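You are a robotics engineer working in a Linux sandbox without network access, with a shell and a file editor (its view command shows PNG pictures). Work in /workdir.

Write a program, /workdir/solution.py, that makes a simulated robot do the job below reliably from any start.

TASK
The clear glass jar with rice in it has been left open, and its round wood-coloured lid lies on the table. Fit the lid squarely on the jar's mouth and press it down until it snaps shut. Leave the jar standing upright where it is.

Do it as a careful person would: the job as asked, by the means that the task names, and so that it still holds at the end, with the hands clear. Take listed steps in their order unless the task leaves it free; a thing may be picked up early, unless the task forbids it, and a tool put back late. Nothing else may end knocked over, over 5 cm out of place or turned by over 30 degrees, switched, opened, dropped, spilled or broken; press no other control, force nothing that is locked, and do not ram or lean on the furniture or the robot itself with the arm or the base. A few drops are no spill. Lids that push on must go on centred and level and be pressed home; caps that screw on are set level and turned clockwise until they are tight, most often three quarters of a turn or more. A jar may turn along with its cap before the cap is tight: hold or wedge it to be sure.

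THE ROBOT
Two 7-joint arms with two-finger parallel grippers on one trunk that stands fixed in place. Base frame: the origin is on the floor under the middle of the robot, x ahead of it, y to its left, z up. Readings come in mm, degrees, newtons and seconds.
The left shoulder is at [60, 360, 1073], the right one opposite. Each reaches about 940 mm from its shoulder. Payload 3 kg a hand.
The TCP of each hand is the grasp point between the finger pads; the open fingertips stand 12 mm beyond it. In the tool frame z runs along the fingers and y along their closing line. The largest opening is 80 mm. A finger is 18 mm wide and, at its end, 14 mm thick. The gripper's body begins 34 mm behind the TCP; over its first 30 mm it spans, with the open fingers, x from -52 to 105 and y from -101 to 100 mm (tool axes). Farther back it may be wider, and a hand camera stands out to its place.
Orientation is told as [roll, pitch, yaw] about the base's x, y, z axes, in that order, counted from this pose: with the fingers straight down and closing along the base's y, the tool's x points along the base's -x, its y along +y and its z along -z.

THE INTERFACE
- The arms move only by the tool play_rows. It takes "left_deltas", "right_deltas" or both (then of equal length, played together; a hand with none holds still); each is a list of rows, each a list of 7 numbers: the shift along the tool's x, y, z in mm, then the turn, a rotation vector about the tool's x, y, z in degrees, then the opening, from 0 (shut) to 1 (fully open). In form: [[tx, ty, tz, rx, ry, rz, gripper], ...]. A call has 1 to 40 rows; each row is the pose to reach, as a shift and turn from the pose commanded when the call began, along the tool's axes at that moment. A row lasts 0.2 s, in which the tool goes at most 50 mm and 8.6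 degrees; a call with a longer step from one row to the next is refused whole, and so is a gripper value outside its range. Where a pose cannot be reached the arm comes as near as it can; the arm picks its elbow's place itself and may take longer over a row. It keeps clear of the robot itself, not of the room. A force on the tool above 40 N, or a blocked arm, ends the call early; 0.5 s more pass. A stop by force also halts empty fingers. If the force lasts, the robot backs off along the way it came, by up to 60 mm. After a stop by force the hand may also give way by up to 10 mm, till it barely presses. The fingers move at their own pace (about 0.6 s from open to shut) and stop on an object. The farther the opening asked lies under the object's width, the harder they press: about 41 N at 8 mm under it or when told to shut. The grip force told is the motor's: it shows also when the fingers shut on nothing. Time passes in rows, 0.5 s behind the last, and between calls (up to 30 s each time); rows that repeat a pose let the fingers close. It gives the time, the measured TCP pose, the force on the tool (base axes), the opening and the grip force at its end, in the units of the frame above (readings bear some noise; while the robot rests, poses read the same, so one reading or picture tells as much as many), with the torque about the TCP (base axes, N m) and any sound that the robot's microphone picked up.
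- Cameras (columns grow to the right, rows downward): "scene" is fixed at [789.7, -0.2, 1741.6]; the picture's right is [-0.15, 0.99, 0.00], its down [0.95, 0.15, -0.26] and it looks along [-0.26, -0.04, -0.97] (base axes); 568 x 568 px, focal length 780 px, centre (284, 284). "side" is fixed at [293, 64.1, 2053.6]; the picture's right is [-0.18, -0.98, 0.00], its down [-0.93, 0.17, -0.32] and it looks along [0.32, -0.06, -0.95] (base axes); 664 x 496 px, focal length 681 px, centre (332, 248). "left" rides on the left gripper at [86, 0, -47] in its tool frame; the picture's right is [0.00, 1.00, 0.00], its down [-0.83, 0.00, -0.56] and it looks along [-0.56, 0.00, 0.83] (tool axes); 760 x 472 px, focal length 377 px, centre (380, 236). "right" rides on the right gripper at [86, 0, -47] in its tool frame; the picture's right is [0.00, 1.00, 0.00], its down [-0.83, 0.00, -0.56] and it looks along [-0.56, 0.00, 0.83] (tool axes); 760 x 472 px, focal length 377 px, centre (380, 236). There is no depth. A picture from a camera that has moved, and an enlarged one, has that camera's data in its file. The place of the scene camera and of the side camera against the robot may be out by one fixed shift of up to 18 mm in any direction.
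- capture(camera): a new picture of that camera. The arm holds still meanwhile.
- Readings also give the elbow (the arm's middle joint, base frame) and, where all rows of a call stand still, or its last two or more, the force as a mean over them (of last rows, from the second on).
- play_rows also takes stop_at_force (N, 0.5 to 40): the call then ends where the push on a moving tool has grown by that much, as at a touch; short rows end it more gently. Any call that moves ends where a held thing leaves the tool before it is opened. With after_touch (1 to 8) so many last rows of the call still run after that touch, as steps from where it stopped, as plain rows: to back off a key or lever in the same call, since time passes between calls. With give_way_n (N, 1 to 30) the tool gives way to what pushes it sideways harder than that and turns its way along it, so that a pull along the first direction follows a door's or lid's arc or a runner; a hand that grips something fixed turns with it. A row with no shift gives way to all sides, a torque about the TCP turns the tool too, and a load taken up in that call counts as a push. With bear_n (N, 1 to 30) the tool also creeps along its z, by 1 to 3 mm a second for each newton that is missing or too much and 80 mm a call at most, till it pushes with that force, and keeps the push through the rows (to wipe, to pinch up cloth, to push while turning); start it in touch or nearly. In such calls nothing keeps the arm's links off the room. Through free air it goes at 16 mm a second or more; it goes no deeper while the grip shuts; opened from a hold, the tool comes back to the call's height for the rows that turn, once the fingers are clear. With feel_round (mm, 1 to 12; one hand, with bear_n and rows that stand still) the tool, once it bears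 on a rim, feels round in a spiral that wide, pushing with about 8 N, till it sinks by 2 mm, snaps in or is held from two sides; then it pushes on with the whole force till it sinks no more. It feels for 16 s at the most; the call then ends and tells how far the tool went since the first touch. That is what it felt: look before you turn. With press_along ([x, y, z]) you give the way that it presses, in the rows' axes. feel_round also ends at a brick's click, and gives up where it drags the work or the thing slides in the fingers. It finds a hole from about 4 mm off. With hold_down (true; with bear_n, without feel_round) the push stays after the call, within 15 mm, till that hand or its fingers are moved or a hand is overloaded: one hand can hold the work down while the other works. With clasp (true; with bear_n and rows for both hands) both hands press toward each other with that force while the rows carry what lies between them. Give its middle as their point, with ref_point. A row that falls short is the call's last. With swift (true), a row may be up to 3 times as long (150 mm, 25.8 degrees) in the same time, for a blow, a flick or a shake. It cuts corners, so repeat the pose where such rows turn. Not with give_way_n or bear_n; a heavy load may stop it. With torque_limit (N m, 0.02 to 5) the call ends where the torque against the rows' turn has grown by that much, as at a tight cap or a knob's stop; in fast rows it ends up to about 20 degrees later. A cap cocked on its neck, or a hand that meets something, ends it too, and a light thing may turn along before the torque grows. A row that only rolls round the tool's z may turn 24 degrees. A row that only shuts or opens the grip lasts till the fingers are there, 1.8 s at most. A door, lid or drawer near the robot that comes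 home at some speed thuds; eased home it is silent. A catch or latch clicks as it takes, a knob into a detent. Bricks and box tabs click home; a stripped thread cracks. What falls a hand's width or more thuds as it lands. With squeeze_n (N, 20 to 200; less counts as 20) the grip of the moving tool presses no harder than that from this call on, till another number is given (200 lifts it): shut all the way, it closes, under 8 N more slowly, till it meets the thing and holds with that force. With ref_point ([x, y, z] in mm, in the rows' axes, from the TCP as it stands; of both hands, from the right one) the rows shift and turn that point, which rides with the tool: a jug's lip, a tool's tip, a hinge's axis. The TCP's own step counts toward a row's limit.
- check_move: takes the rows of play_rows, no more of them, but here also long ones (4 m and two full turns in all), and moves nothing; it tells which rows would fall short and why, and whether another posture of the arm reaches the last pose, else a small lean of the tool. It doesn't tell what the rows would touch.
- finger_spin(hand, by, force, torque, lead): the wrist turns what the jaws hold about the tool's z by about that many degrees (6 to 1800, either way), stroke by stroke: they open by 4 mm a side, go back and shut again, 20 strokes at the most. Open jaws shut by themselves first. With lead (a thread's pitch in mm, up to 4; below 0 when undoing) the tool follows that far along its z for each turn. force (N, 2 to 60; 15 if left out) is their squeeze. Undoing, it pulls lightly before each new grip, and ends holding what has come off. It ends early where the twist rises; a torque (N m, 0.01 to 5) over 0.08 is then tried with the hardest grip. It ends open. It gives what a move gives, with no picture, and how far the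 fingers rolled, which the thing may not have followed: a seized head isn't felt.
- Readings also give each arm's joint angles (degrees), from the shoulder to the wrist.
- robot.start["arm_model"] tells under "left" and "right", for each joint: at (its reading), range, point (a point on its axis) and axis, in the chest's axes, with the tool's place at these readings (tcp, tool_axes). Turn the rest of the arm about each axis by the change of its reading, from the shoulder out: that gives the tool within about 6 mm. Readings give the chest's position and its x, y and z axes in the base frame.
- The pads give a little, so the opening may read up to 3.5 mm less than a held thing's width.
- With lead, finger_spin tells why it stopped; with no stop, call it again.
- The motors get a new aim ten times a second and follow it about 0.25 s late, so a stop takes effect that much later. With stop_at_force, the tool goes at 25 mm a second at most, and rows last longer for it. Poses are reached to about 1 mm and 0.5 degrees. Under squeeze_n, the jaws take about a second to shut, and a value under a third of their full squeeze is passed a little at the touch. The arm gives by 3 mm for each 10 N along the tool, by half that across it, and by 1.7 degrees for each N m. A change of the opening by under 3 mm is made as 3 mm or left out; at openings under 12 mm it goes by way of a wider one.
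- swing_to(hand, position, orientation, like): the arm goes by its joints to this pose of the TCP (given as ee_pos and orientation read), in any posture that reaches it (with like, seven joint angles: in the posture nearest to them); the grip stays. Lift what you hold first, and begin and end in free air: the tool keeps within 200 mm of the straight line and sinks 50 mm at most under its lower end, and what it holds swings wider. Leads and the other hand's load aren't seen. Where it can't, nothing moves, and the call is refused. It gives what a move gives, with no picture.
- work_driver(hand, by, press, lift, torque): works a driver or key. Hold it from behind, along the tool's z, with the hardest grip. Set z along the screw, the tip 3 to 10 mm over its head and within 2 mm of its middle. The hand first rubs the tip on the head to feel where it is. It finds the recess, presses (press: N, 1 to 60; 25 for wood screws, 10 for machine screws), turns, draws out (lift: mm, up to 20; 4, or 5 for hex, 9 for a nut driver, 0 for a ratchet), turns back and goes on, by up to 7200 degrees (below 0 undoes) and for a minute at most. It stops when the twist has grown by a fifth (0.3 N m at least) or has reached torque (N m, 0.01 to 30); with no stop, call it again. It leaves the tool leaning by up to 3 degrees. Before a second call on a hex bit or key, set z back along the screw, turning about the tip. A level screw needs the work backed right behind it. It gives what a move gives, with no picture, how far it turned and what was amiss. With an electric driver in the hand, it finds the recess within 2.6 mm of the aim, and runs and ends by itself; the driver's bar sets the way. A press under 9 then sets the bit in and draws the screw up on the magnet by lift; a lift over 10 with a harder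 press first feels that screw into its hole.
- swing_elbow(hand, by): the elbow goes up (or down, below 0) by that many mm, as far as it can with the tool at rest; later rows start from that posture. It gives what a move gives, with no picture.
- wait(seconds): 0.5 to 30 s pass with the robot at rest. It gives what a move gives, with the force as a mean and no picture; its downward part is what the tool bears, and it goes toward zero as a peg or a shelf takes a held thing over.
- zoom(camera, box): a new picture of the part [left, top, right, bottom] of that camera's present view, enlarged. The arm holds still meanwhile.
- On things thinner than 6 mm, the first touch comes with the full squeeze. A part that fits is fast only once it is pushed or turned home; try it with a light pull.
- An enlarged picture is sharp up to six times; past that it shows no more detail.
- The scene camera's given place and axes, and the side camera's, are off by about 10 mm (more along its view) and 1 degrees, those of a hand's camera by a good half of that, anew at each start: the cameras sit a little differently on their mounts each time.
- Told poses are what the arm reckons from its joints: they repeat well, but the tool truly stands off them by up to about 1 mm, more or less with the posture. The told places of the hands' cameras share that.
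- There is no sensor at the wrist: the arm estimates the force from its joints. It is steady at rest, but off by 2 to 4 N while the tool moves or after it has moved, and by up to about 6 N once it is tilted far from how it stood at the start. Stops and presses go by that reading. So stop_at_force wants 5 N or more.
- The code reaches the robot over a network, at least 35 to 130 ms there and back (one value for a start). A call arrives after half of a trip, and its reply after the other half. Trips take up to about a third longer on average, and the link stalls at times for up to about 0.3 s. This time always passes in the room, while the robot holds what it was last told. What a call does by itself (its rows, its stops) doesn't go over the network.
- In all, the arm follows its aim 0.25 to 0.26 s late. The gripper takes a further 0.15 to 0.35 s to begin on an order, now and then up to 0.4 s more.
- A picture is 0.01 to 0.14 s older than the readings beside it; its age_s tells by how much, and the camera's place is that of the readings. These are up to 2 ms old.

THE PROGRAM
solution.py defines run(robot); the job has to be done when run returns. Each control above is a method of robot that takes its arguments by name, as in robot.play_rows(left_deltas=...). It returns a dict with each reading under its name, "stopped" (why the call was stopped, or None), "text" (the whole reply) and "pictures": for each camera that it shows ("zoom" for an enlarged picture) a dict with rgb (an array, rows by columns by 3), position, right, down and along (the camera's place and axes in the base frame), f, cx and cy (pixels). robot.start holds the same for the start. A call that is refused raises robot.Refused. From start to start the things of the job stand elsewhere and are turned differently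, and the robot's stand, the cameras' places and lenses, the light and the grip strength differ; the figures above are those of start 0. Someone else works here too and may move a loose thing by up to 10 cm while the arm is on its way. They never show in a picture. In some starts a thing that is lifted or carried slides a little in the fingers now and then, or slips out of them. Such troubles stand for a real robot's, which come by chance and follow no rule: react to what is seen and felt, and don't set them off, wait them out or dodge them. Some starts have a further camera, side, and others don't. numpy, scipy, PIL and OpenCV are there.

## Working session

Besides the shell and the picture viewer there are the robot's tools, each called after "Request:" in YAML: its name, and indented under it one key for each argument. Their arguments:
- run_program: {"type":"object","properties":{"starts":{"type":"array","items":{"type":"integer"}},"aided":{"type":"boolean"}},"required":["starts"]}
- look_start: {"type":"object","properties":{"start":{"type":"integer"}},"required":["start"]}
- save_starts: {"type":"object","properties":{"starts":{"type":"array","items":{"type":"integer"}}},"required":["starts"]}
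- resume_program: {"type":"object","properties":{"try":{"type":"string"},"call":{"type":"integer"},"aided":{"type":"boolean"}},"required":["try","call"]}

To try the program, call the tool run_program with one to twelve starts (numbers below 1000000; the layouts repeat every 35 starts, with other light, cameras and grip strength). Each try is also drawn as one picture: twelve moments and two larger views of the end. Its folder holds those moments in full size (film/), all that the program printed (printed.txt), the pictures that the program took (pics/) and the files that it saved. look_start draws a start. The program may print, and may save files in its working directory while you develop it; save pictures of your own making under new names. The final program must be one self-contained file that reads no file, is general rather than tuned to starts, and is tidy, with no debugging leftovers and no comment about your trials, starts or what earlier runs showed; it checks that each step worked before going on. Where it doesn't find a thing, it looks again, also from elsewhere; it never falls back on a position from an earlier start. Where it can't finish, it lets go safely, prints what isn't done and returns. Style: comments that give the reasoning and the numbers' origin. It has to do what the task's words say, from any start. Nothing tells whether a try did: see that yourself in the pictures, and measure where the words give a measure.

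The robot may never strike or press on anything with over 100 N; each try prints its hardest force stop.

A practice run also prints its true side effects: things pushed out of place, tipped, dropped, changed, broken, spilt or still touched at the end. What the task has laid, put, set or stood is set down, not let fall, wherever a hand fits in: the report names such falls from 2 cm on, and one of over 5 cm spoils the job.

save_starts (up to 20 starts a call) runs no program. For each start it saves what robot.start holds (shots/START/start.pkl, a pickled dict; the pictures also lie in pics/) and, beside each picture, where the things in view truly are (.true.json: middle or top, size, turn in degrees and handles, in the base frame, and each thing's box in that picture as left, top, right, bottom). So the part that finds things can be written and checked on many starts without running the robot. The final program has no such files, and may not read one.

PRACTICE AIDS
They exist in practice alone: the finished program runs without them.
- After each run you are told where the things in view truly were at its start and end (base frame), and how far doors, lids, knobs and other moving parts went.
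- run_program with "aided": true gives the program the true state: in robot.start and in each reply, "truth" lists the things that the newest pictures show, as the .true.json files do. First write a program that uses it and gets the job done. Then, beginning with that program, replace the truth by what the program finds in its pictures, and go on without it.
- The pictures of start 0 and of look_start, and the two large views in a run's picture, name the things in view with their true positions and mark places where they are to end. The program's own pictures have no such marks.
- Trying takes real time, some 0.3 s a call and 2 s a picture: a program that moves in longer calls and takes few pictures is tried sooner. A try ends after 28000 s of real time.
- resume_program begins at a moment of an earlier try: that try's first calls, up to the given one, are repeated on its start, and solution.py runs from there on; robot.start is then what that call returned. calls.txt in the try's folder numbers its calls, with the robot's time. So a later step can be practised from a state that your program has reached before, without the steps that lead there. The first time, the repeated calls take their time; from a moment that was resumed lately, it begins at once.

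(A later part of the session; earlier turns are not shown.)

View /workdir/runs/014_start111/film.png

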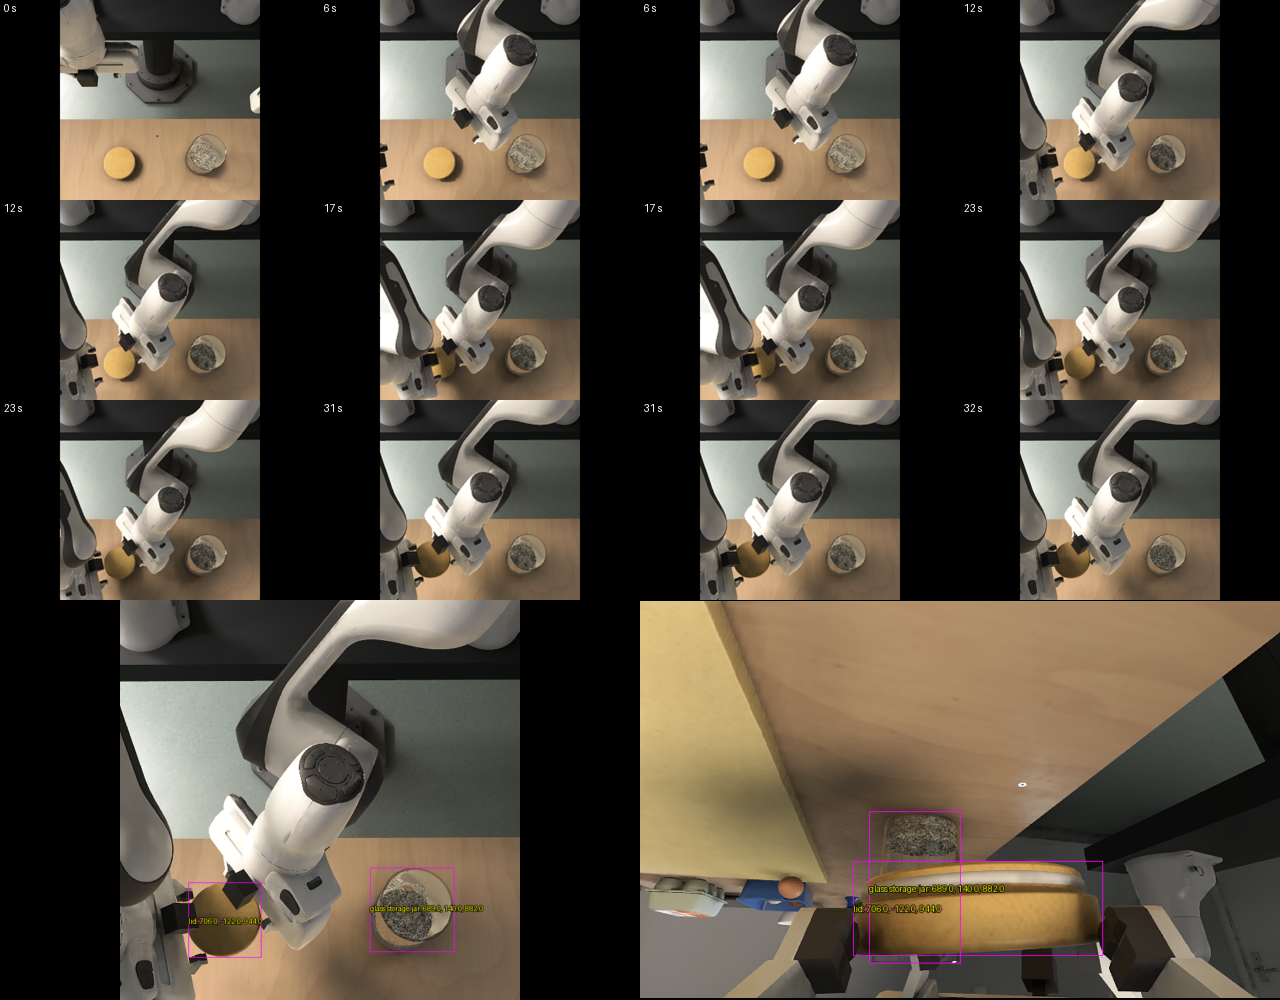

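```bash
cd /workdir && wc -l core.py && sed -n 1,330p core.py
```

```text
1008 core.py
"""Fit the wooden lid on the glass rice jar and press it down until it snaps.

The lid is 100 mm across and a gripper opens 80 mm, so both hands lift it
between their four fingertips.  The hand cameras find lid and jar by their
outlines; the held lid, whose place the fingertips tell, calibrates them.
Every step is checked.  After a setback the robot looks afresh and goes on
from the state that it finds.

Lengths are in mm, angles in degrees, forces in N, all in the base frame.
"""
import cv2
import numpy as np
from scipy import ndimage
from scipy.spatial.transform import Rotation

UP = np.array([0.0, 0.0, 1.0])
SIDES = {"left": 1, "right": -1}
SHOULDERS = {hand: np.array([60.0, 360.0 * side, 1073.0]) for hand, side in SIDES.items()}

# Measures of the two things.  The lid is a disc with a rounded top edge on a
# plug that carries a grey seal; its heights count from the plug's underside.
LID_RADIUS, LID_HEIGHT, LID_FILLET = 50.0, 25.0, 2.0
PLUG_RADIUS, PLUG_HEIGHT = 45.5, 10.0
SEAL_RADIUS, SEAL_BOTTOM, SEAL_TOP = 46.0, 3.0, 7.0
JAR_RADIUS, JAR_WALL, JAR_HEIGHT = 50.0, 3.0, 164.0
SEAT = 155.6            # the plug's underside over the table while the lid rests loose in the mouth
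BENCH_HEIGHT = 800.0    # a usual bench: only a first guess, refined by stereo and then by touch

# Edges of a fingertip (18 mm wide, 12 mm beyond the TCP) in tool axes.  On a
# hand that leans, the first leads and the second is the lowest.
LEADING_EDGE = np.array([-9.0, 0.0, 12.0])
LOWEST_EDGE = np.array([9.0, 0.0, 12.0])

# The two-handed clasp.  A hand's "spread" is the distance from the lid's axis
# to the line through its two fingertips; they touch at sqrt(49^2 - 38^2) = 31.
CLASP_GAP = 76.0        # nearly wide open, so the four contacts lie about evenly round the rim
CLASP_HEIGHT = 16.5     # middle of the disc's straight side
CLASP_LEAN = 30.0       # leaning less, the hands' bodies meet; more, the cameras meet the table
CLASP_ANGLE = 80.0      # each hand points this far off straight ahead: short of 90 for reach
SPREAD_FREE = 44.0
SPREAD_TIGHT = 24.0     # 7 mm past the touch; the arms give 0.6 mm/N, so about 12 N
CONTACT_RADIUS = 48.9   # the lid's radius as the fingertips read it, their edges being rounded

FULL_STRETCH = 719.0    # shoulder to wrist with the elbow straight, from the arm's model


class Setback(Exception):
    """A step did not work out; the message says what was seen or felt."""


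# ---------------------------------------------------------------- geometry

def heading(azimuth):
    angle = np.radians(azimuth)
    return np.array([np.cos(angle), np.sin(angle), 0.0])


def turn(rotvec):
    return Rotation.from_rotvec(rotvec, degrees=True).as_matrix()


def turn_between(axes, goal):
    """The rotation vector, in the given axes, that takes them to the goal."""
    return Rotation.from_matrix(axes.T @ goal).as_rotvec(degrees=True)


def at_height(point, z):
    return np.array([point[0], point[1], z])


def apart(a, b):
    """The level distance between two points."""
    return float(np.hypot(a[0] - b[0], a[1] - b[1]))


def hand_pose(point, azimuth, lean, edge=np.zeros(3)):
    """(TCP, axes) of a hand that has `edge` at `point`, its fingers pointing
    `lean` off straight down toward `azimuth`, its camera trailing."""
    sin, cos = np.sin(np.radians(lean)), np.cos(np.radians(lean))
    axes = np.column_stack([-cos * heading(azimuth) - sin * UP, heading(azimuth + 90),
                            sin * heading(azimuth) - cos * UP])
    return point - axes @ edge, axes


def clasp(centre, facing, lean, spread, trim=0.0):
    """Both hands' poses round `centre`.  The pair as a whole faces azimuth
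    `facing`; `trim` raises the left hand and lowers the right one."""
    poses = {}
    for hand, side in SIDES.items():
        azimuth = facing - side * CLASP_ANGLE
        point = centre - spread * heading(azimuth) + side * trim * UP
        poses[hand] = hand_pose(point, azimuth, lean, LEADING_EDGE)
    return poses


def shifted(poses, shift):
    return {hand: (tcp + shift, axes) for hand, (tcp, axes) in poses.items()}


# ---------------------------------------------------------------- planning

# Balls (x, y, z, radius in tool axes) that enclose fingers, body, camera and flange.
HAND_BALLS = np.array([
    [0, 47, 0, 16], [0, -47, 0, 16], [0, 75, -60, 36], [0, -75, -60, 36], [0, 75, -90, 36],
    [0, -75, -90, 36], [0, 25, -70, 40], [0, -25, -70, 40], [-38, 0, -62, 28], [93, 0, -63, 25],
    [0, 0, -125, 55], [0, 0, -170, 60], [0, 0, -210, 60]], float)


def wrist(hand, tcp, axes):
    """By the arm's model the wrist is 207 mm behind the TCP and 88 mm off the
    tool's axis, on the shoulder's side."""
    flange = tcp - 207 * axes[:, 2]
    aside = axes[:, :2] @ axes[:, :2].T @ (SHOULDERS[hand] - flange)
    return flange + 88 * aside / np.linalg.norm(aside)


def spare_reach(poses):
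    """How far the more stretched arm is from being straight."""
    return FULL_STRETCH - max(np.linalg.norm(wrist(hand, *pose) - SHOULDERS[hand])
                              for hand, pose in poses.items())


def jar_clearance(poses, jar):
    """The least gap between hands or forearms and the jar that stands at `jar`."""
    gaps = []
    for hand, (tcp, axes) in poses.items():
        joint = wrist(hand, tcp, axes)
        forearm = joint + np.outer([0, 0.14, 0.28], SHOULDERS[hand] - joint)
        balls = np.vstack([tcp + HAND_BALLS[:, :3] @ axes.T, forearm]) - jar
        beside = np.maximum(np.linalg.norm(balls[:, :2], axis=1) - JAR_RADIUS, 0)
        above = np.maximum(balls[:, 2] - JAR_HEIGHT, 0)
        gaps.append(np.min(np.hypot(beside, above) - np.r_[HAND_BALLS[:, 3], 75, 70, 60]))
    return min(gaps)


def plan_pick(lid, jar, margin=0.0):
    """The best way to face for clasping the lid where it lies, or None.  25 mm
    to the jar cover the error of its place; 29 mm of reach keep the elbow bent."""
    centre, options = lid + CLASP_HEIGHT * UP, []
    for facing in range(-45, 46, 3):
        free, tight = (clasp(centre, facing, CLASP_LEAN, s) for s in (SPREAD_FREE, SPREAD_TIGHT))
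        reach = min(spare_reach(free), spare_reach(tight))
        if reach > 29 + margin:
            gap = jar_clearance(free, jar)
            if gap > 25 + margin:
                options.append((min(reach, 80) + min(gap, 60) - 0.3 * abs(facing), facing))
    return max(options)[1] if options else None


def plan_hold(centre):
    """(facing, lean) for holding the lid at `centre`.  In the air the hands
    may lean further, which adds reach; they do so only as far as needed."""
    def merit(option):
        reach = spare_reach(clasp(centre, *option, SPREAD_TIGHT))
        return min(reach, 60) + 3 * min(reach, 30) - 0.1 * abs(option[0]) - option[1]
    return max(((facing, lean) for facing in range(-45, 46, 3)
                for lean in np.arange(CLASP_LEAN, 66, 5)), key=merit)


def plan_fingertips(points, jar=None):
    """(hand, azimuth, lean) in which one hand can set its fingertips on all
    the points, as upright as may be and clear of `jar`; or None."""
    options = []
    for hand, side in SIDES.items():
        for azimuth in -side * np.arange(-30, 121, 15):
            for lean in range(0, 36, 5):
                poses = [{hand: hand_pose(point, azimuth, lean, LOWEST_EDGE)} for point in points]
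                reach = min(map(spare_reach, poses))
                gap = 60 if jar is None else min(jar_clearance(pose, jar) for pose in poses)
                if reach > 10 and gap > 12:
                    merit = min(reach, 50) + min(gap, 60) - 0.5 * lean - 0.1 * abs(azimuth)
                    options.append((merit + 0.01 * reach, hand, azimuth, lean))
    return max(options)[1:] if options else None


def plan_slide(lid, jar, room):
    """(shift, hand, azimuth, lean) of the shortest slide over bare table to a
    place where the lid can be clasped with a margin; or None."""
    for distance in range(30, 300, 20):
        for azimuth in sorted(range(0, 360, 15), key=lambda a: -room(lid + distance * heading(a))):
            end = lid + distance * heading(azimuth)
            way = np.linspace(lid, end, 10)[1:]
            if (room(end) < LID_RADIUS + 30
                    or min(map(room, way)) < min(room(lid), LID_RADIUS) - CELL
                    or min(apart(p, jar) for p in way) < min(apart(lid, jar), 2 * JAR_RADIUS + 20)
                    or plan_pick(end, jar, margin=12) is None):
                continue
            how = plan_fingertips([lid + LID_HEIGHT * UP, end + LID_HEIGHT * UP], jar)
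            if how:
                return (end - lid, *how)
    return None


# ---------------------------------------------------------------- finding things roughly

CELL = 3.0      # the plan view covers all that the arms reach, in cells this wide
PLAN = np.stack(np.meshgrid(np.arange(420, 1020, CELL), np.arange(-570, 570, CELL), [0.0],
                            indexing="ij"), -1)[:, :, 0]


def project(picture, points):
    """Pixel (column, row) of points; NaN behind the camera."""
    rays = points - picture["position"]
    depth = rays @ picture["along"]
    scale = picture["f"] / np.where(depth > 1, depth, np.nan)
    return np.stack([picture["cx"] - 0.5 + scale * (rays @ picture["right"]),
                     picture["cy"] - 0.5 + scale * (rays @ picture["down"])], -1)


def sample(image, pixels):
    """The image's values at a 2-D array of pixels; NaN outside it."""
    pixels = np.nan_to_num(pixels, nan=-9).clip(-9, 9999).astype(np.float32)
    return cv2.remap(image, pixels, None, cv2.INTER_LINEAR, borderValue=(np.nan,) * 3)


def blur(image, sigma):
    return cv2.GaussianBlur(image.astype(np.float32), (0, 0), sigma)


def yellowness(picture):
    """The lid is yellower than the table and its own seal.  As a log ratio,
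    steps in this don't depend on brightness or colour cast."""
    red, green, blue = np.moveaxis(blur(picture["rgb"], 1.0) + 6, -1, 0)
    return np.log((red + 2 * green) / (3 * blue))


def darkness(picture):
    """Each face of the glass dims what lies behind it by a few per cent."""
    return -np.log(blur(picture["rgb"].mean(2), 0.8) + 10)


def graininess(picture, height):
    """Contrast in all directions at the size of a rice grain (the structure
    tensor's lesser eigenvalue); edges and wood grain run only one way."""
    sigma = np.clip(0.6 * picture["f"] / max(picture["position"][2] - height, 150), 0.6, 3)
    light = blur(np.log(picture["rgb"].mean(2) + 15), sigma)
    dx, dy = (cv2.Sobel(light, -1, *order) * sigma / 8 for order in ((1, 0), (0, 1)))
    xx, xy, yy = (blur(product, 3 * sigma) for product in (dx * dx, dx * dy, dy * dy))
    lesser = (xx + yy) / 2 - np.hypot((xx - yy) / 2, xy)
    return np.log(np.sqrt(np.maximum(lesser, 0)) + 0.004)


def best_drum(picture, feature, heights, inner, outer):
    """(score, place) of the upright drum between two heights across whose
    outline the feature falls most, from radius `inner` to `outer`.  The weaker
    half of 24 directions counts, so that edges and corners don't score; the
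    weakest 3 may be hidden."""
    plans = [blur(sample(feature, project(picture, PLAN + z * UP)), 0.7) for z in heights]
    plan = np.minimum(*plans)

    def ring(radius):
        steps = [np.rint(radius / CELL * heading(azimuth)[:2]) for azimuth in range(0, 360, 15)]
        return np.stack([ndimage.shift(plan, step, order=0, cval=np.nan) for step in steps])

    falls = np.sort(np.nan_to_num(np.minimum(ring(inner), ring(inner / 2)) - ring(outer)), 0)
    score = blur(falls[3:12].mean(0), 1.5)
    cell = np.unravel_index(score.argmax(), score.shape)
    return float(score[cell]), PLAN[cell]


def lid_spots(pictures, height):
    """Likely places of a lid at about that height, the likeliest first.  The
    lid scores about 0.2; under a quarter of that is background."""
    heights = height + PLUG_HEIGHT, height + LID_HEIGHT
    spots = [best_drum(picture, yellowness(picture), heights, 40, 60) for picture in pictures]
    return [at_height(place, height) for score, place in sorted(spots, key=lambda spot: -spot[0])
            if score > 0.05]


def rice_spot(pictures, table):
    """Where the rice, some 35 mm deep, shows the jar to stand; or None.  Rice
    scores about 1.3; under a third of that is background."""
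    spots = [best_drum(picture, graininess(picture, table), (table + 5, table + 38), 28, 66)
             for picture in pictures]
    best = max(spots, key=lambda spot: spot[0])[1]
    agreeing = [(place, score ** 2) for score, place in spots
                if score > 0.45 and apart(place, best) < JAR_RADIUS]
    if not agreeing:
        return None
    places, weights = zip(*agreeing)
    return np.average(places, 0, weights)


def room_on_table(pictures, lid, jar):
    """A function that tells how far bare table extends round a point.  The
    wood is redder than floor and mats, by more than 6.5 % in red over green;
    its own colour is taken from round the lid."""
    from_lid = np.linalg.norm(PLAN[..., :2] - lid[:2], axis=-1)
    bare = (from_lid < 55) | (np.linalg.norm(PLAN[..., :2] - jar[:2], axis=-1) < 75)
    for picture in pictures:
        rgb = blur(picture["rgb"], 2) + 1
        red = sample(np.log(rgb[..., 0] / rgb[..., 1]), project(picture, PLAN + jar[2] * UP))
        nearby = red[(from_lid > 60) & (from_lid < 150) & np.isfinite(red)]
        if nearby.size:
            bare |= red > np.percentile(nearby, 60) - 0.065
    extent = CELL * ndimage.distance_transform_edt(ndimage.binary_fill_holes(bare))
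    return lambda point: ndimage.map_coordinates(
        extent, ((point - PLAN[0, 0])[:2] / CELL)[:, None], order=0)[0]


# ---------------------------------------------------------------- fitting outlines

def edge_points(angle, radius, z, outward, upward, upright=False):
    """Points on a round body as [point, normal, tangent].  Along the normal
    the picture's feature falls; the edge runs round the body or up it."""
    angle, radius, z, outward, upward = np.broadcast_arrays(angle, radius, z, outward, upward)
    cos, sin, zero = np.cos(angle), np.sin(angle), np.zeros(len(angle))
    return np.stack([np.c_[radius * cos, radius * sin, z],
                     np.c_[outward * cos, outward * sin, upward],
                     np.c_[zero, zero, zero + 1] if upright else np.c_[-sin, cos, zero]], 1)


def lid_edges(eye):
    """The borders of the lid's wood that show from `eye`, in the lid's frame."""
    distance, toward = np.hypot(*eye[:2]), np.arctan2(eye[1], eye[0])
    angle = toward + np.radians(np.arange(-178, 180, 4.0))
    ahead = distance * np.cos(angle - toward)

    # The rounded top edge.  Seen at under some 20 degrees the varnished top mirrors
    # the room and its far edge is unsure; seen level, the wood ends at the near edge.
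    radius, z = LID_RADIUS - LID_FILLET, LID_HEIGHT - LID_FILLET
    out, up = ahead - radius, eye[2] - z
    outward, upward = abs(up) / np.hypot(out, up), abs(out) / np.hypot(out, up)
    shows = (out < 0) if up > 0.36 * distance else (out > 20) & (up < 0.1 * distance)
    edges = [edge_points(angle, radius + LID_FILLET * outward, z + LID_FILLET * upward,
                         outward, upward)[shows]]
    # From steeply above, the disc's lower edge hides the plug.
    out, up = ahead - LID_RADIUS, eye[2] - PLUG_HEIGHT
    edges.append(edge_points(angle, LID_RADIUS, PLUG_HEIGHT, 1, -1)[(out > 0) & (up > 0.9 * out)])
    # From the side, the seal and the plug's lower edge show.
```

```bash
cd /workdir && sed -n 330,900p core.py
```

```text
    # From the side, the seal and the plug's lower edge show.
    out, up = ahead - SEAL_RADIUS, eye[2] - SEAL_BOTTOM
    near = (out > 20) & (abs(up) < 0.8 * out)
    edges.append(edge_points(angle, SEAL_RADIUS, SEAL_TOP, 0, -1)[near & (up < 0.5 * out)])
    edges.append(edge_points(angle, SEAL_RADIUS, SEAL_BOTTOM, 0, 1)[near])
    edges.append(edge_points(angle, PLUG_RADIUS - 0.5, 0, 1, -1)
                 [(out * eye[2] > 0) & (eye[2] < np.maximum(0.8 * out, 0))])
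    # The upright sides of the disc and, seen level, of the plug beside the seal.
    sides = [(LID_RADIUS, np.arange(PLUG_HEIGHT + 1.5, LID_HEIGHT - LID_FILLET - 1, 1.5), 0.8),
             (PLUG_RADIUS, np.array([SEAL_BOTTOM - 1.5, SEAL_TOP + 1.5]), 0.2)]
    edges += [edge_points(toward + side * np.arccos(radius / distance), radius, z, 1, 0, True)
              for radius, z, steepest in sides for side in (-1, 1)
              if distance > max(abs(eye[2]) / steepest, radius)]
    return np.concatenate(edges)


def jar_edges(eye):
    """The outlines of the wall's two faces, between the rice and the lid's seat."""
    distance, toward = max(np.hypot(*eye[:2]), JAR_RADIUS), np.arctan2(eye[1], eye[0])
    return np.concatenate([
        edge_points(toward + side * np.arccos(radius / distance), radius,
                    np.arange(46, SEAT - 3, 4.0), 1, 0, upright=True)
        for side in (-1, 1) for radius in (JAR_RADIUS, JAR_RADIUS - JAR_WALL)])


def finger_mask(picture):
    """The pixels that the camera's own hand hides."""
    tcp, axes, gap = picture["hand"]
    mask = np.zeros(picture["rgb"].shape[:2], np.uint8)
    for side in (-1, 1):
        box = np.array([[x, side * y, z] for x in (-10, 10)
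                        for y in (gap / 2 - 1, gap / 2 + 18) for z in (-36, 13)])
        corners = np.rint(project(picture, tcp + box @ axes.T)).astype(np.int32)
        cv2.fillConvexPoly(mask, cv2.convexHull(corners), 1)
    return mask > 0


# One state vector holds all that is estimated: the lid (place of the plug's
# underside, tilt about x and y), the jar (x, y), and for each hand camera a
# shift and turn that last (mount), a shift and turn that are new with every
# picture (pose), and how far gloss makes an outline seem to lie outward (swell).
PARTS = {"lid": slice(0, 5), "jar": slice(5, 7),
         "left mount": slice(7, 13), "left pose": slice(13, 19), "left swell": slice(19, 20),
         "right mount": slice(20, 26), "right pose": slice(26, 32), "right swell": slice(32, 33)}
MOUNT_ERROR = [4, 4, 6, 0.5, 0.5, 0.5]          # as given for the hand cameras
POSE_ERROR = [0.6, 0.6, 0.6, 0.12, 0.12, 0.12]  # a told pose is up to about 1 mm off
# For each thing: its edges, the feature that shows them, and the least slope
# of that feature per pixel that stands out from a picture's grain.
LOOKS = {"lid": (lid_edges, yellowness, 0.025), "jar": (jar_edges, darkness, 0.008)}


def corrected(picture, state):
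    """The picture with its camera where the state puts it."""
    error = state[PARTS[picture["name"] + " mount"]] + state[PARTS[picture["name"] + " pose"]]
    told = np.column_stack([picture["right"], picture["down"], picture["along"]])
    right, down, along = (told @ turn(error[3:])).T
    return {**picture, "position": picture["position"] + told @ error[:3],
            "right": right, "down": down, "along": along}


class OutOfSight(Exception):
    """Too little of an outline lies in a picture to match it."""


class Sighting:
    """One thing's outline in one picture of a hand camera."""

    def __init__(self, picture, thing, state, table):
        self.picture, self.thing, self.table = picture, thing, table
        self.edges, feature, self.least_slope = LOOKS[thing]
        image = feature(picture)
        self.slopes = -np.dstack([cv2.Sobel(image, -1, 1, 0), cv2.Sobel(image, -1, 0, 1)]) / 8
        self.slopes[finger_mask(corrected(picture, state))] = np.nan

    def frame(self, state):
        values = state[PARTS[self.thing]]
        if self.thing == "jar":
            return at_height(values, self.table), np.eye(3)
        return values[:3], turn([*values[3:], 0])

    def outline(self, state):
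        """The edge points in view, their pixels, their normals in the picture,
        and the pixels per mm."""
        (origin, axes), camera = self.frame(state), corrected(self.picture, state)
        eye = (camera["position"] - origin) @ axes
        points, normals, tangents = self.edges(eye).swapaxes(0, 1)
        pixels, across, along = (project(camera, origin + (points + step) @ axes.T)
                                 for step in (0, normals, tangents))
        length = np.linalg.norm(along - pixels, axis=1) + 1e-9
        normals = (along - pixels)[:, ::-1] * [1, -1] / length[:, None]
        normals *= np.sign(np.sum((across - pixels) * normals, 1, keepdims=True))
        scale = camera["f"] / np.linalg.norm(points - eye, axis=1)
        # An edge seen nearly end-on has no usable direction.
        seen = np.isfinite(sample(self.slopes, pixels[None])[0, :, 0]) & (length > 0.35 * scale)
        if seen.sum() < 40:
            raise OutOfSight
        return points[seen], pixels[seen], normals[seen], scale[seen]

    def pixels(self, state, points, changes):
        """Where the points show for each of some changes to the state, whose turns are small."""
        (origin, axes), camera = self.frame(state), corrected(self.picture, state)
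        own = changes[:, None, PARTS[self.thing]]
        own = np.pad(own, ((0, 0), (0, 0), (0, 6 - own.shape[2])))
        moved = sum(changes[:, PARTS[camera["name"] + part]] for part in (" mount", " pose"))
        moved = moved.reshape(-1, 2, 3) @ [camera["right"], camera["down"], camera["along"]]
        levers = points @ axes.T
        places = origin + levers + own[..., :3] + np.cross(np.radians(own[..., 3:]), levers)
        rays = places - camera["position"] - moved[:, :1]
        return project(camera, camera["position"] + rays - np.cross(np.radians(moved[:, 1:]), rays))

    def search(self, belief, covariance, random):
        """Of many states within the uncertainty, drawn in narrowing rounds,
        the one whose outline lies on the most edges."""
        state, prior = belief, np.linalg.inv(covariance)
        for breadth, count in ((1.3, 8000), (0.4, 2000), (0.15, 1000)):
            points, _, normals, _ = self.outline(state)
            draws = breadth * random.multivariate_normal(0 * state, covariance, count)
            draws[0] = 0
            slopes = sample(self.slopes, self.pixels(state, points, draws))
            falls = np.einsum("dpk,pk->dp", slopes, normals)
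            support = np.nansum(np.tanh(falls / (1.5 * self.least_slope)), 1)
            change = state + draws - belief
            state = state + draws[np.argmax(support - np.sum(change @ prior * change, 1) / 2)]
        return state

    def match(self, guess, width, state):
        """Draw each point of the guessed outline to the clearest edge within
        about `width` mm.  Gives for each: whether there is one, how far it lies
        from the guess and from the state, and how the point moves with the
        state.  All are in mm at the thing, but never finer than 1.7 pixels."""
        points, pixels, normals, scale = self.outline(guess)
        scale = np.maximum(scale, 1.7)[:, None]
        offsets = np.linspace(-2.5, 2.5, 51) * width
        line = pixels[:, None] + offsets[:, None] * (scale * normals)[:, None]
        along = (scale * normals[:, ::-1] * [1, -1])[:, None]
        falls = np.mean([np.sum(sample(self.slopes, line + mm * along) * normals[:, None], -1)
                         for mm in np.linspace(-1.5, 1.5, 7)], 0)
        inner = falls[:, 1:-1]
        peaks = np.where((inner > falls[:, :-2]) & (inner >= falls[:, 2:]), inner, 0)
        peaks[peaks < self.least_slope] = 0
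        offset = offsets[1 + np.argmax(peaks * np.exp(-(offsets[1:-1] / width) ** 2 / 2), 1)]
        nudges = 0.01 * np.eye(len(state) + 1, len(state), -1)      # the first row is no change
        places = np.sum((self.pixels(state, points, nudges) - pixels) * normals / scale, -1)
        swell = PARTS[self.picture["name"] + " swell"]
        places += (state + nudges)[:, swell]
        return (peaks.any(1), offset - guess[swell], offset - places[0],
                (places[1:] - places[0]).T / 0.01)


class Scene:
    """What is known of the things and the cameras: an iterated Kalman filter."""

    def __init__(self):
        size = max(part.stop for part in PARTS.values())
        self.state, self.covariance = np.zeros(size), np.eye(size)
        self.table = BENCH_HEIGHT
        self.random = np.random.default_rng(0)

    @property
    def lid(self):
        return self.state[PARTS["lid"]][:3].copy()

    @property
    def lid_tilt(self):
        return np.r_[self.state[PARTS["lid"]][3:], 0]

    @property
    def lid_is_up(self):
        return self.lid[2] > self.table + JAR_HEIGHT / 2

    @property
    def jar(self):
        return at_height(self.state[PARTS["jar"]], self.table)

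    def corrected(self, pictures):
        return [corrected(picture, self.state) for picture in pictures]

    def assume(self, name, values, errors):
        """Forget what was known of one part and start from a guess."""
        part = PARTS[name]
        self.state[part] = values
        self.covariance[part, :] = self.covariance[:, part] = 0
        self.loosen(name, errors)

    def loosen(self, name, errors):
        self.covariance[PARTS[name], PARTS[name]] += np.diag(np.square(errors))

    def locate(self, pictures, thing, guess=None, errors=None):
        """Whether all the pictures show the thing near a new guess, or else where
        it is believed to be.  If so they refine the state; if not, nothing changes."""
        before = self.state.copy(), self.covariance.copy()
        if guess is not None:
            self.assume(thing, guess, errors)
        for hand in SIDES:
            self.assume(hand + " pose", 0, POSE_ERROR)
            self.assume(hand + " swell", 0, [0.7 if thing == "lid" else 0.2])
        try:
            share, surprise = self.fit(pictures, thing)
        except OutOfSight:
            share = surprise = 0
        # A true match has most of its outline on edges and lies within seven
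        # standard deviations of what was believed.
        if share > 0.6 and surprise < 7:
            return True
        self.state, self.covariance = before
        return False

    def fit(self, pictures, thing):
        """Fit the state to the outlines by least squares that discount outliers.
        Tells the share that matched in the worst picture, and by how many
        standard deviations the state moved."""
        belief, prior, noise = self.state, np.linalg.inv(self.covariance), 0.7
        sightings = [Sighting(picture, thing, belief, self.table) for picture in pictures]
        guesses = [sighting.search(belief, self.covariance, self.random) for sighting in sightings]
        # The jar's two faces lie 3 mm apart and must not be mixed up.
        for width in (3, 1.5, 1, noise) if thing == "lid" else (noise, noise):
            matches = [sighting.match(guess, width, self.state)
                       for sighting, guess in zip(sightings, guesses)]
            found, misses, wanted, jacobian = map(np.concatenate, zip(*matches))
            for tolerance in width * np.array([1.5, 1, 0.7, 0.6, 0.6]):
                weights = found / (noise * (1 + (misses / tolerance) ** 2)) ** 2
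                information = prior + jacobian.T @ (weights[:, None] * jacobian)
                step = np.linalg.solve(
                    information, prior @ (belief - self.state) + jacobian.T @ (weights * wanted))
                misses = wanted - jacobian @ step
            self.state = self.state + step
            guesses = [self.state] * len(sightings)
        self.covariance = np.linalg.inv(information)
        share = min(np.mean(found & (abs(wanted - jacobian @ step) < noise))
                    for found, _, wanted, jacobian in matches)
        return share, np.sqrt((self.state - belief) @ prior @ (self.state - belief))


# ---------------------------------------------------------------- moving

class Arms:
    """Moves in the base frame.  Rows count from the commanded pose, which the
    robot does not tell, so it is tracked here as each hand's `aim`."""

    def __init__(self, robot):
        self.robot, self.reading = robot, robot.start
        self.aims = self.poses()
        self.gaps = dict.fromkeys(SIDES, 80.0)
        self.snapped = False

    def poses(self):
        flip = np.diag([-1.0, 1.0, -1.0])       # the tool's axes at zero roll, pitch and yaw
        return {hand: (np.array(self.reading[hand + "_ee_pos"], float),
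                       Rotation.from_euler("xyz", self.reading[hand + "_orientation"],
                                           degrees=True).as_matrix() @ flip) for hand in SIDES}

    def force(self, hand):
        return np.array(self.reading[hand + "_wrist_force"], float)

    def lag(self, hand):
        """How far the hand stands off its aim: the arm gives like a spring."""
        return self.poses()[hand][0] - self.aims[hand][0]

    def row(self, hand, pose):
        tcp, axes = self.aims[hand]
        return np.r_[(pose[0] - tcp) @ axes, turn_between(axes, pose[1]),
                     self.gaps[hand] / 80].tolist()

    def play(self, path, **options):
        """Run through a list of {hand: pose}; False if that was stopped."""
        for first in range(0, len(path), 40):
            part = path[first:first + 40]
            rows = {hand + "_deltas": [self.row(hand, poses[hand]) for poses in part]
                    for hand in part[0]}
            self.reading = self.robot.play_rows(**rows, **options)
            self.snapped |= "snap" in str(self.reading.get("heard"))
            if self.reading["stopped"]:
                self.aims.update({hand: self.poses()[hand] for hand in part[0]})
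                return False
            self.aims.update(part[-1])
        return True

    def glide(self, goals, speed, **options):
        """Go straight to the goals at `speed` (mm/s), 7 degrees a row at most."""
        legs = {hand: (*self.aims[hand], tcp - self.aims[hand][0],
                       turn_between(self.aims[hand][1], axes))
                for hand, (tcp, axes) in goals.items()}
        rows = 1 + int(max(max(np.linalg.norm(shift) / (0.2 * speed), np.linalg.norm(rotvec) / 7)
                           for _, _, shift, rotvec in legs.values()))
        return self.play([{hand: (tcp + part * shift, axes @ turn(part * rotvec))
                           for hand, (tcp, axes, shift, rotvec) in legs.items()}
                          for part in np.arange(1, rows + 1) / rows], **options)

    def move(self, goals, speed=170, **options):
        """Go through free air and check the arrival (normally within 1 mm)."""
        for _ in range(2):
            if not self.glide(goals, speed, **options):
                raise Setback("a hand was stopped on its way")
            if all(np.linalg.norm(self.lag(hand)) < 3 for hand in goals):
                return
            self.aims.update({hand: self.poses()[hand] for hand in goals})
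        raise Setback("a hand did not get where it was sent")

    def touch(self, hand, depth):
        """Lower the fingertips by up to `depth` until they bear lightly on
        something, and tell its height.  At 8 mm/s the late stop adds 4 N.  The
        force reading is rough, so the touch counts only if the hand then stays
        behind an aim 3 mm lower."""
        tcp, axes = self.aims[hand]
        while not self.glide({hand: (tcp - depth * UP, axes)}, 8, stop_at_force=5):
            self.glide({hand: (self.aims[hand][0] - 3 * UP, axes)}, 8)
            if self.lag(hand)[2] > 1.5:
                tcp, axes = self.poses()[hand]
                return (tcp + axes @ LOWEST_EDGE)[2]
        raise Setback("the fingertips did not meet the lid")


# ---------------------------------------------------------------- the job

# Where the hands look from, one after another: TCP x, |y| and z, and how far
# they point inward.  The first sees the whole strip of table within reach, the
# others look closer, further out to the sides, and from the sides inward.
LOOKOUTS = [(520, 170, 1130, 10), (640, 130, 1130, 0), (480, 300, 1180, -20), (640, 300, 1100, 55)]


class Job:
    def __init__(self, robot):
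        self.robot, self.arms, self.scene = robot, Arms(robot), Scene()
        self.hold = None        # x, y, z, facing, lean and trim of the clasp while it has the lid
        self.taken_from = None  # the same where the lid was lifted off the table
        self.room = lambda point: np.inf        # see room_on_table; no limit until it is mapped

    def attempt(self):
        """Go on from the present state; True once the jar is shut."""
        if self.felt_lid() is None:
            self.withdraw()
            pictures = self.survey()
            if not self.scene.lid_is_up:
                if self.slide_if_needed(pictures):
                    return False
                self.pick_up()
        if self.hold is not None:
            self.bring_to_jar()
            self.set_in()
        if not self.lies_square():
            self.take_again()
            return False
        self.press()
        return True

    # ---- looking

    def look(self, hands=SIDES):
        return [{**self.robot.capture(camera=hand)["pictures"][hand], "name": hand,
                 "hand": (*self.arms.poses()[hand], self.arms.reading[hand + "_finger_gap"])}
                for hand in hands]

    def find_jar(self, pictures):
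        """Place the jar by its rice, to about 12 mm; the glass shows well only from close by."""
        spot = rice_spot(self.scene.corrected(pictures), self.scene.table)
        if spot is not None:
            self.scene.assume("jar", spot[:2], [12, 12])
        return spot is not None

    def find_lid(self, pictures):
        """Look for the lid on the table, and then at the height of the jar's mouth."""
        scene, views = self.scene, self.scene.corrected(pictures)
        return any(scene.locate(some, "lid", [*spot, 0, 0], errors)
                   for height, errors in ((0, [10, 10, 8, 0.5, 0.5]), (SEAT, [8, 8, 3, 5, 5]))
                   for spot in lid_spots(views, scene.table + height)
                   for some in (pictures, pictures[:1], pictures[1:]))

    def go_to_lookout(self, x, y, z, inward):
        self.arms.gaps = dict.fromkeys(SIDES, CLASP_GAP)
        self.arms.move({hand: hand_pose(np.array([x, side * y, z]), -side * inward, 5)
                        for hand, side in SIDES.items()})

    def survey(self):
        """Find jar and lid afresh; gives the pictures that were taken."""
        if not self.scene.lid_is_up:
            # A wrong calibration may have caused a setback; picking up renews it anyway.
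            for hand in SIDES:
                self.scene.assume(hand + " mount", 0, MOUNT_ERROR)
        jar_found, lid_found, taken = False, False, []
        for lookout in LOOKOUTS:
            self.go_to_lookout(*lookout)
            pictures = self.look()
            taken += pictures
            jar_found = jar_found or self.find_jar(pictures)
            lid_found = lid_found or self.find_lid(pictures)
            if jar_found and lid_found:
                return taken
        raise Setback("the lid was not found" if jar_found else "the jar was not found")

    def check_lid(self, pictures):
        """It has to be where it was, or a nudge away."""
        scene = self.scene
        if not (scene.locate(pictures, "lid")
                or scene.locate(pictures, "lid", [*scene.lid, 0, 0], [4, 4, 2, 0.5, 0.5])):
            raise Setback("the lid does not show where it was")

    # ---- getting the lid

    def slide_if_needed(self, pictures):
        """Where two hands can't get at the lid, slide it with two fingertips
        on its top: they grip it better than the table does.  True if it did."""
        lid, jar, arms = self.scene.lid, self.scene.jar, self.arms
        self.room = room = room_on_table(self.scene.corrected(pictures), lid, jar)
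        within_reach = plan_pick(lid, jar, margin=3) is not None
        if within_reach and room(lid) > LID_RADIUS + 18:        # a finger's width all round
            return False
        plan = plan_slide(lid, jar, room)
        if plan is None:
            if within_reach:
                return False
            raise Setback("the lid lies where the hands can't get at it")
        shift, hand, azimuth, lean = plan
        on_top = {hand: hand_pose(lid + LID_HEIGHT * UP, azimuth, lean, LOWEST_EDGE)}
        arms.move(shifted(on_top, 190 * UP))
        self.check_lid(self.look([hand]))
        arms.gaps[hand] = 40.0
        arms.move(shifted(on_top, self.scene.lid - lid + 15 * UP), stop_at_force=10)
        arms.touch(hand, 35)
        slid = arms.glide(shifted({hand: arms.aims[hand]}, shift - UP), 25, stop_at_force=15)
        if not slid:
            raise Setback("the lid met something while it was slid")
        return True

    def pick_up(self):
        """Come down on the lid in stages, checking that all is still in place."""
        scene, arms = self.scene, self.arms
        facing = plan_pick(scene.lid, scene.jar)

        def round_lid(height, spread=SPREAD_FREE):
            return clasp(scene.lid + (CLASP_HEIGHT + height) * UP, facing, CLASP_LEAN, spread)

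        # The hands turn to face each other well apart and above the jar's rim.
        arms.move(round_lid(190, spread=100))
        arms.move(round_lid(190))
        pictures = self.look()
        self.check_lid(pictures)
        surveyed = scene.jar
        spot = rice_spot(scene.corrected(pictures), scene.table)
        if spot is not None and apart(spot, surveyed) > 35:     # beyond the error of this low view
            scene.assume("jar", spot[:2], [15, 15])
            if jar_clearance(round_lid(0), scene.jar) < 25:
                raise Setback("the jar now stands in the hands' way")
        for height in (100, 35):
            arms.move(round_lid(height), stop_at_force=10)
            self.check_lid(self.look())

        # The pictures leave the height open by some 5 mm, too much for a 13 mm rim.
        arms.move({"right": round_lid(30, spread=0)["right"]}, 80)
        scene.table = arms.touch("right", 25) - LID_HEIGHT
        scene.assume("lid", [*at_height(scene.lid, scene.table), 0, 0], [3, 3, 0.3, 0.1, 0.1])
        arms.move(shifted({"right": arms.aims["right"]}, 10 * UP), 50)
        arms.move(round_lid(25), 80)
        arms.move(round_lid(0), stop_at_force=8)

        # Two looks calibrate the cameras for close work: at the lid lying level
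        # at the height just felt, and at the lid where the fingertips hold it.
        for hand in SIDES:
            scene.loosen(hand + " mount", [2, 2, 2, 0.1, 0.1, 0.1])
        self.check_lid(self.look())
        self.grip(facing, CLASP_LEAN)
        self.taken_from = self.hold
        self.see_held_lid(self.look())

    def grip(self, facing, lean):
        """Close the four fingertips in on the rim.  The squeeze bends one arm
        up and the other down, which would tilt the lid; that is trimmed out."""
        centre, arms = self.scene.lid + CLASP_HEIGHT * UP, self.arms
        arms.glide(clasp(centre, facing, lean, SPREAD_TIGHT), 15)
        trim = (arms.lag("right")[2] - arms.lag("left")[2]) / 2
        arms.glide(clasp(centre, facing, lean, SPREAD_TIGHT, trim), 15)
        self.hold = np.r_[centre, facing, lean, trim]
        if self.felt_lid() is None:
            raise Setback("the fingertips did not close on the lid")

    def felt_lid(self):
        """The lid's place and tilt by the four contacts, or None unless they
        lie on a circle of its size and press on it."""
        if self.hold is None:
            return None
        tips = np.array([
            tcp + axes @ (LEADING_EDGE + [0, side * self.arms.reading[hand + "_finger_gap"] / 2, 0])
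            for hand, (tcp, axes) in self.arms.poses().items() for side in (-1, 1)])
        middle = tips.mean(0)
        level, height = (tips - middle)[:, :2], (tips - middle)[:, 2]
        centre = np.linalg.lstsq(2 * level, np.sum(level ** 2, 1), rcond=None)[0]
        if abs(np.linalg.norm(level - centre, axis=1).mean() - CONTACT_RADIUS) > 1.5:
            return None
        slope = np.linalg.lstsq(level, height, rcond=None)[0]
        tilt = np.degrees([slope[1], -slope[0], 0])
        origin = middle + [*centre, slope @ centre] - CLASP_HEIGHT * turn(tilt)[:, 2]
        return np.r_[origin, tilt[:2]]

    # ---- carrying it and setting it in

    def carry(self, centre, facing, lean, trim=0.0, speed=70, **options):
        """Move the clasp as a whole, easing in and out so as not to jerk the lid."""
        change = np.r_[centre, facing, lean, trim] - self.hold
        rows = 2 + int(max(np.linalg.norm(change[:3]) / (0.2 * speed), *abs(change[3:]) / 2))
        parts = np.arange(1, rows + 1) / rows
        holds = self.hold + np.outer(parts - 0.1 * np.sin(2 * np.pi * parts), change)
        path = [clasp(hold[:3], hold[3], hold[4], SPREAD_TIGHT, hold[5]) for hold in holds]
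        done = self.arms.play(path, **options)
        self.hold = holds[-1]
        if not done or self.felt_lid() is None:
            raise Setback("the lid left the fingertips, or a hand was stopped, while carrying")

    def see_held_lid(self, pictures):
        """It may have slid or tilted between the fingertips, so the pictures decide."""
        felt = self.felt_lid()
        if felt is None or not self.scene.locate(pictures, "lid", felt, [0.6, 0.6, 3, 4, 4]):
            raise Setback("the lid does not show between the fingertips")

    def bring_to_jar(self):
        """Stop 60 mm short of the jar or past it, whichever keeps the lid over
        the table: straight above it the two cameras face each other and would
        leave the jar's place between them open."""
        scene = self.scene
        height = scene.table + JAR_HEIGHT + 55
        self.carry(at_height(self.hold, height), *self.hold[3:])
        above = at_height(scene.jar, height)
        short, past = (above + way * heading(plan_hold(above)[0]) for way in (-60, 60))
        stop = past if self.room(short) < LID_RADIUS and plan_hold(past)[1] <= 45 else short
        facing, lean = plan_hold(stop)
        # The cameras hang 2 mm lower for each further degree of lean, and pass over the jar.
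        self.carry(stop + 2 * max(lean - 40, 0) * UP, facing, lean)
        pictures = self.look()
        self.see_held_lid(pictures)
        if not scene.locate(pictures, "jar", scene.jar[:2], [12, 12]):
            self.seek_jar()
            raise Setback("the jar did not show where it was")

    def seek_jar(self):
        """Look for the jar with the lid in hand.  The cameras then look
        sideways, so do it from high up on one side and then on the other."""
        height, was = self.scene.table + 280, self.scene.jar
        self.carry(at_height(self.hold, height), *self.hold[3:])
        for y in sorted((-150, 150), key=lambda y: -abs(y - was[1])):
            centre = np.array([min(was[0], 700), y, height])
            self.carry(centre, *plan_hold(centre))
            if self.find_jar(self.look()):
                return

    def steer_lid(self, goal, **options):
        """Move both hands as one body so that the lid, as last seen, comes level at `goal`."""
        lid, level = self.scene.lid, turn(-self.scene.lid_tilt)
        self.hold[:3] += goal - lid
        return self.arms.glide({hand: (goal + level @ (tcp - lid), level @ axes)
                                for hand, (tcp, axes) in self.arms.aims.items()}, 15, **options)

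    def set_in(self):
        """Centre and level the lid over the mouth, lower it onto its seat and let go."""
        scene = self.scene
        over = scene.jar + (JAR_HEIGHT + 18 + CLASP_HEIGHT) * UP
        self.carry(over, *plan_hold(over))
        for _ in range(5):
            pictures = self.look()
            self.see_held_lid(pictures)
            if not scene.locate(pictures, "jar"):
                raise Setback("the jar does not show where it was")
            # The seal has 1 mm of play in the mouth.
            if apart(scene.lid, scene.jar) < 1 and np.linalg.norm(scene.lid_tilt) < 1.5:
                break
            self.steer_lid(scene.jar + (JAR_HEIGHT + 6) * UP)
        self.arms.snapped = False
        self.steer_lid(scene.jar + SEAT * UP)
        pictures = self.look()
        self.see_held_lid(pictures)
        if not scene.locate(pictures, "jar", scene.lid[:2], [2, 2]):
            raise Setback("the jar does not show under the lid")
        self.let_go()
```

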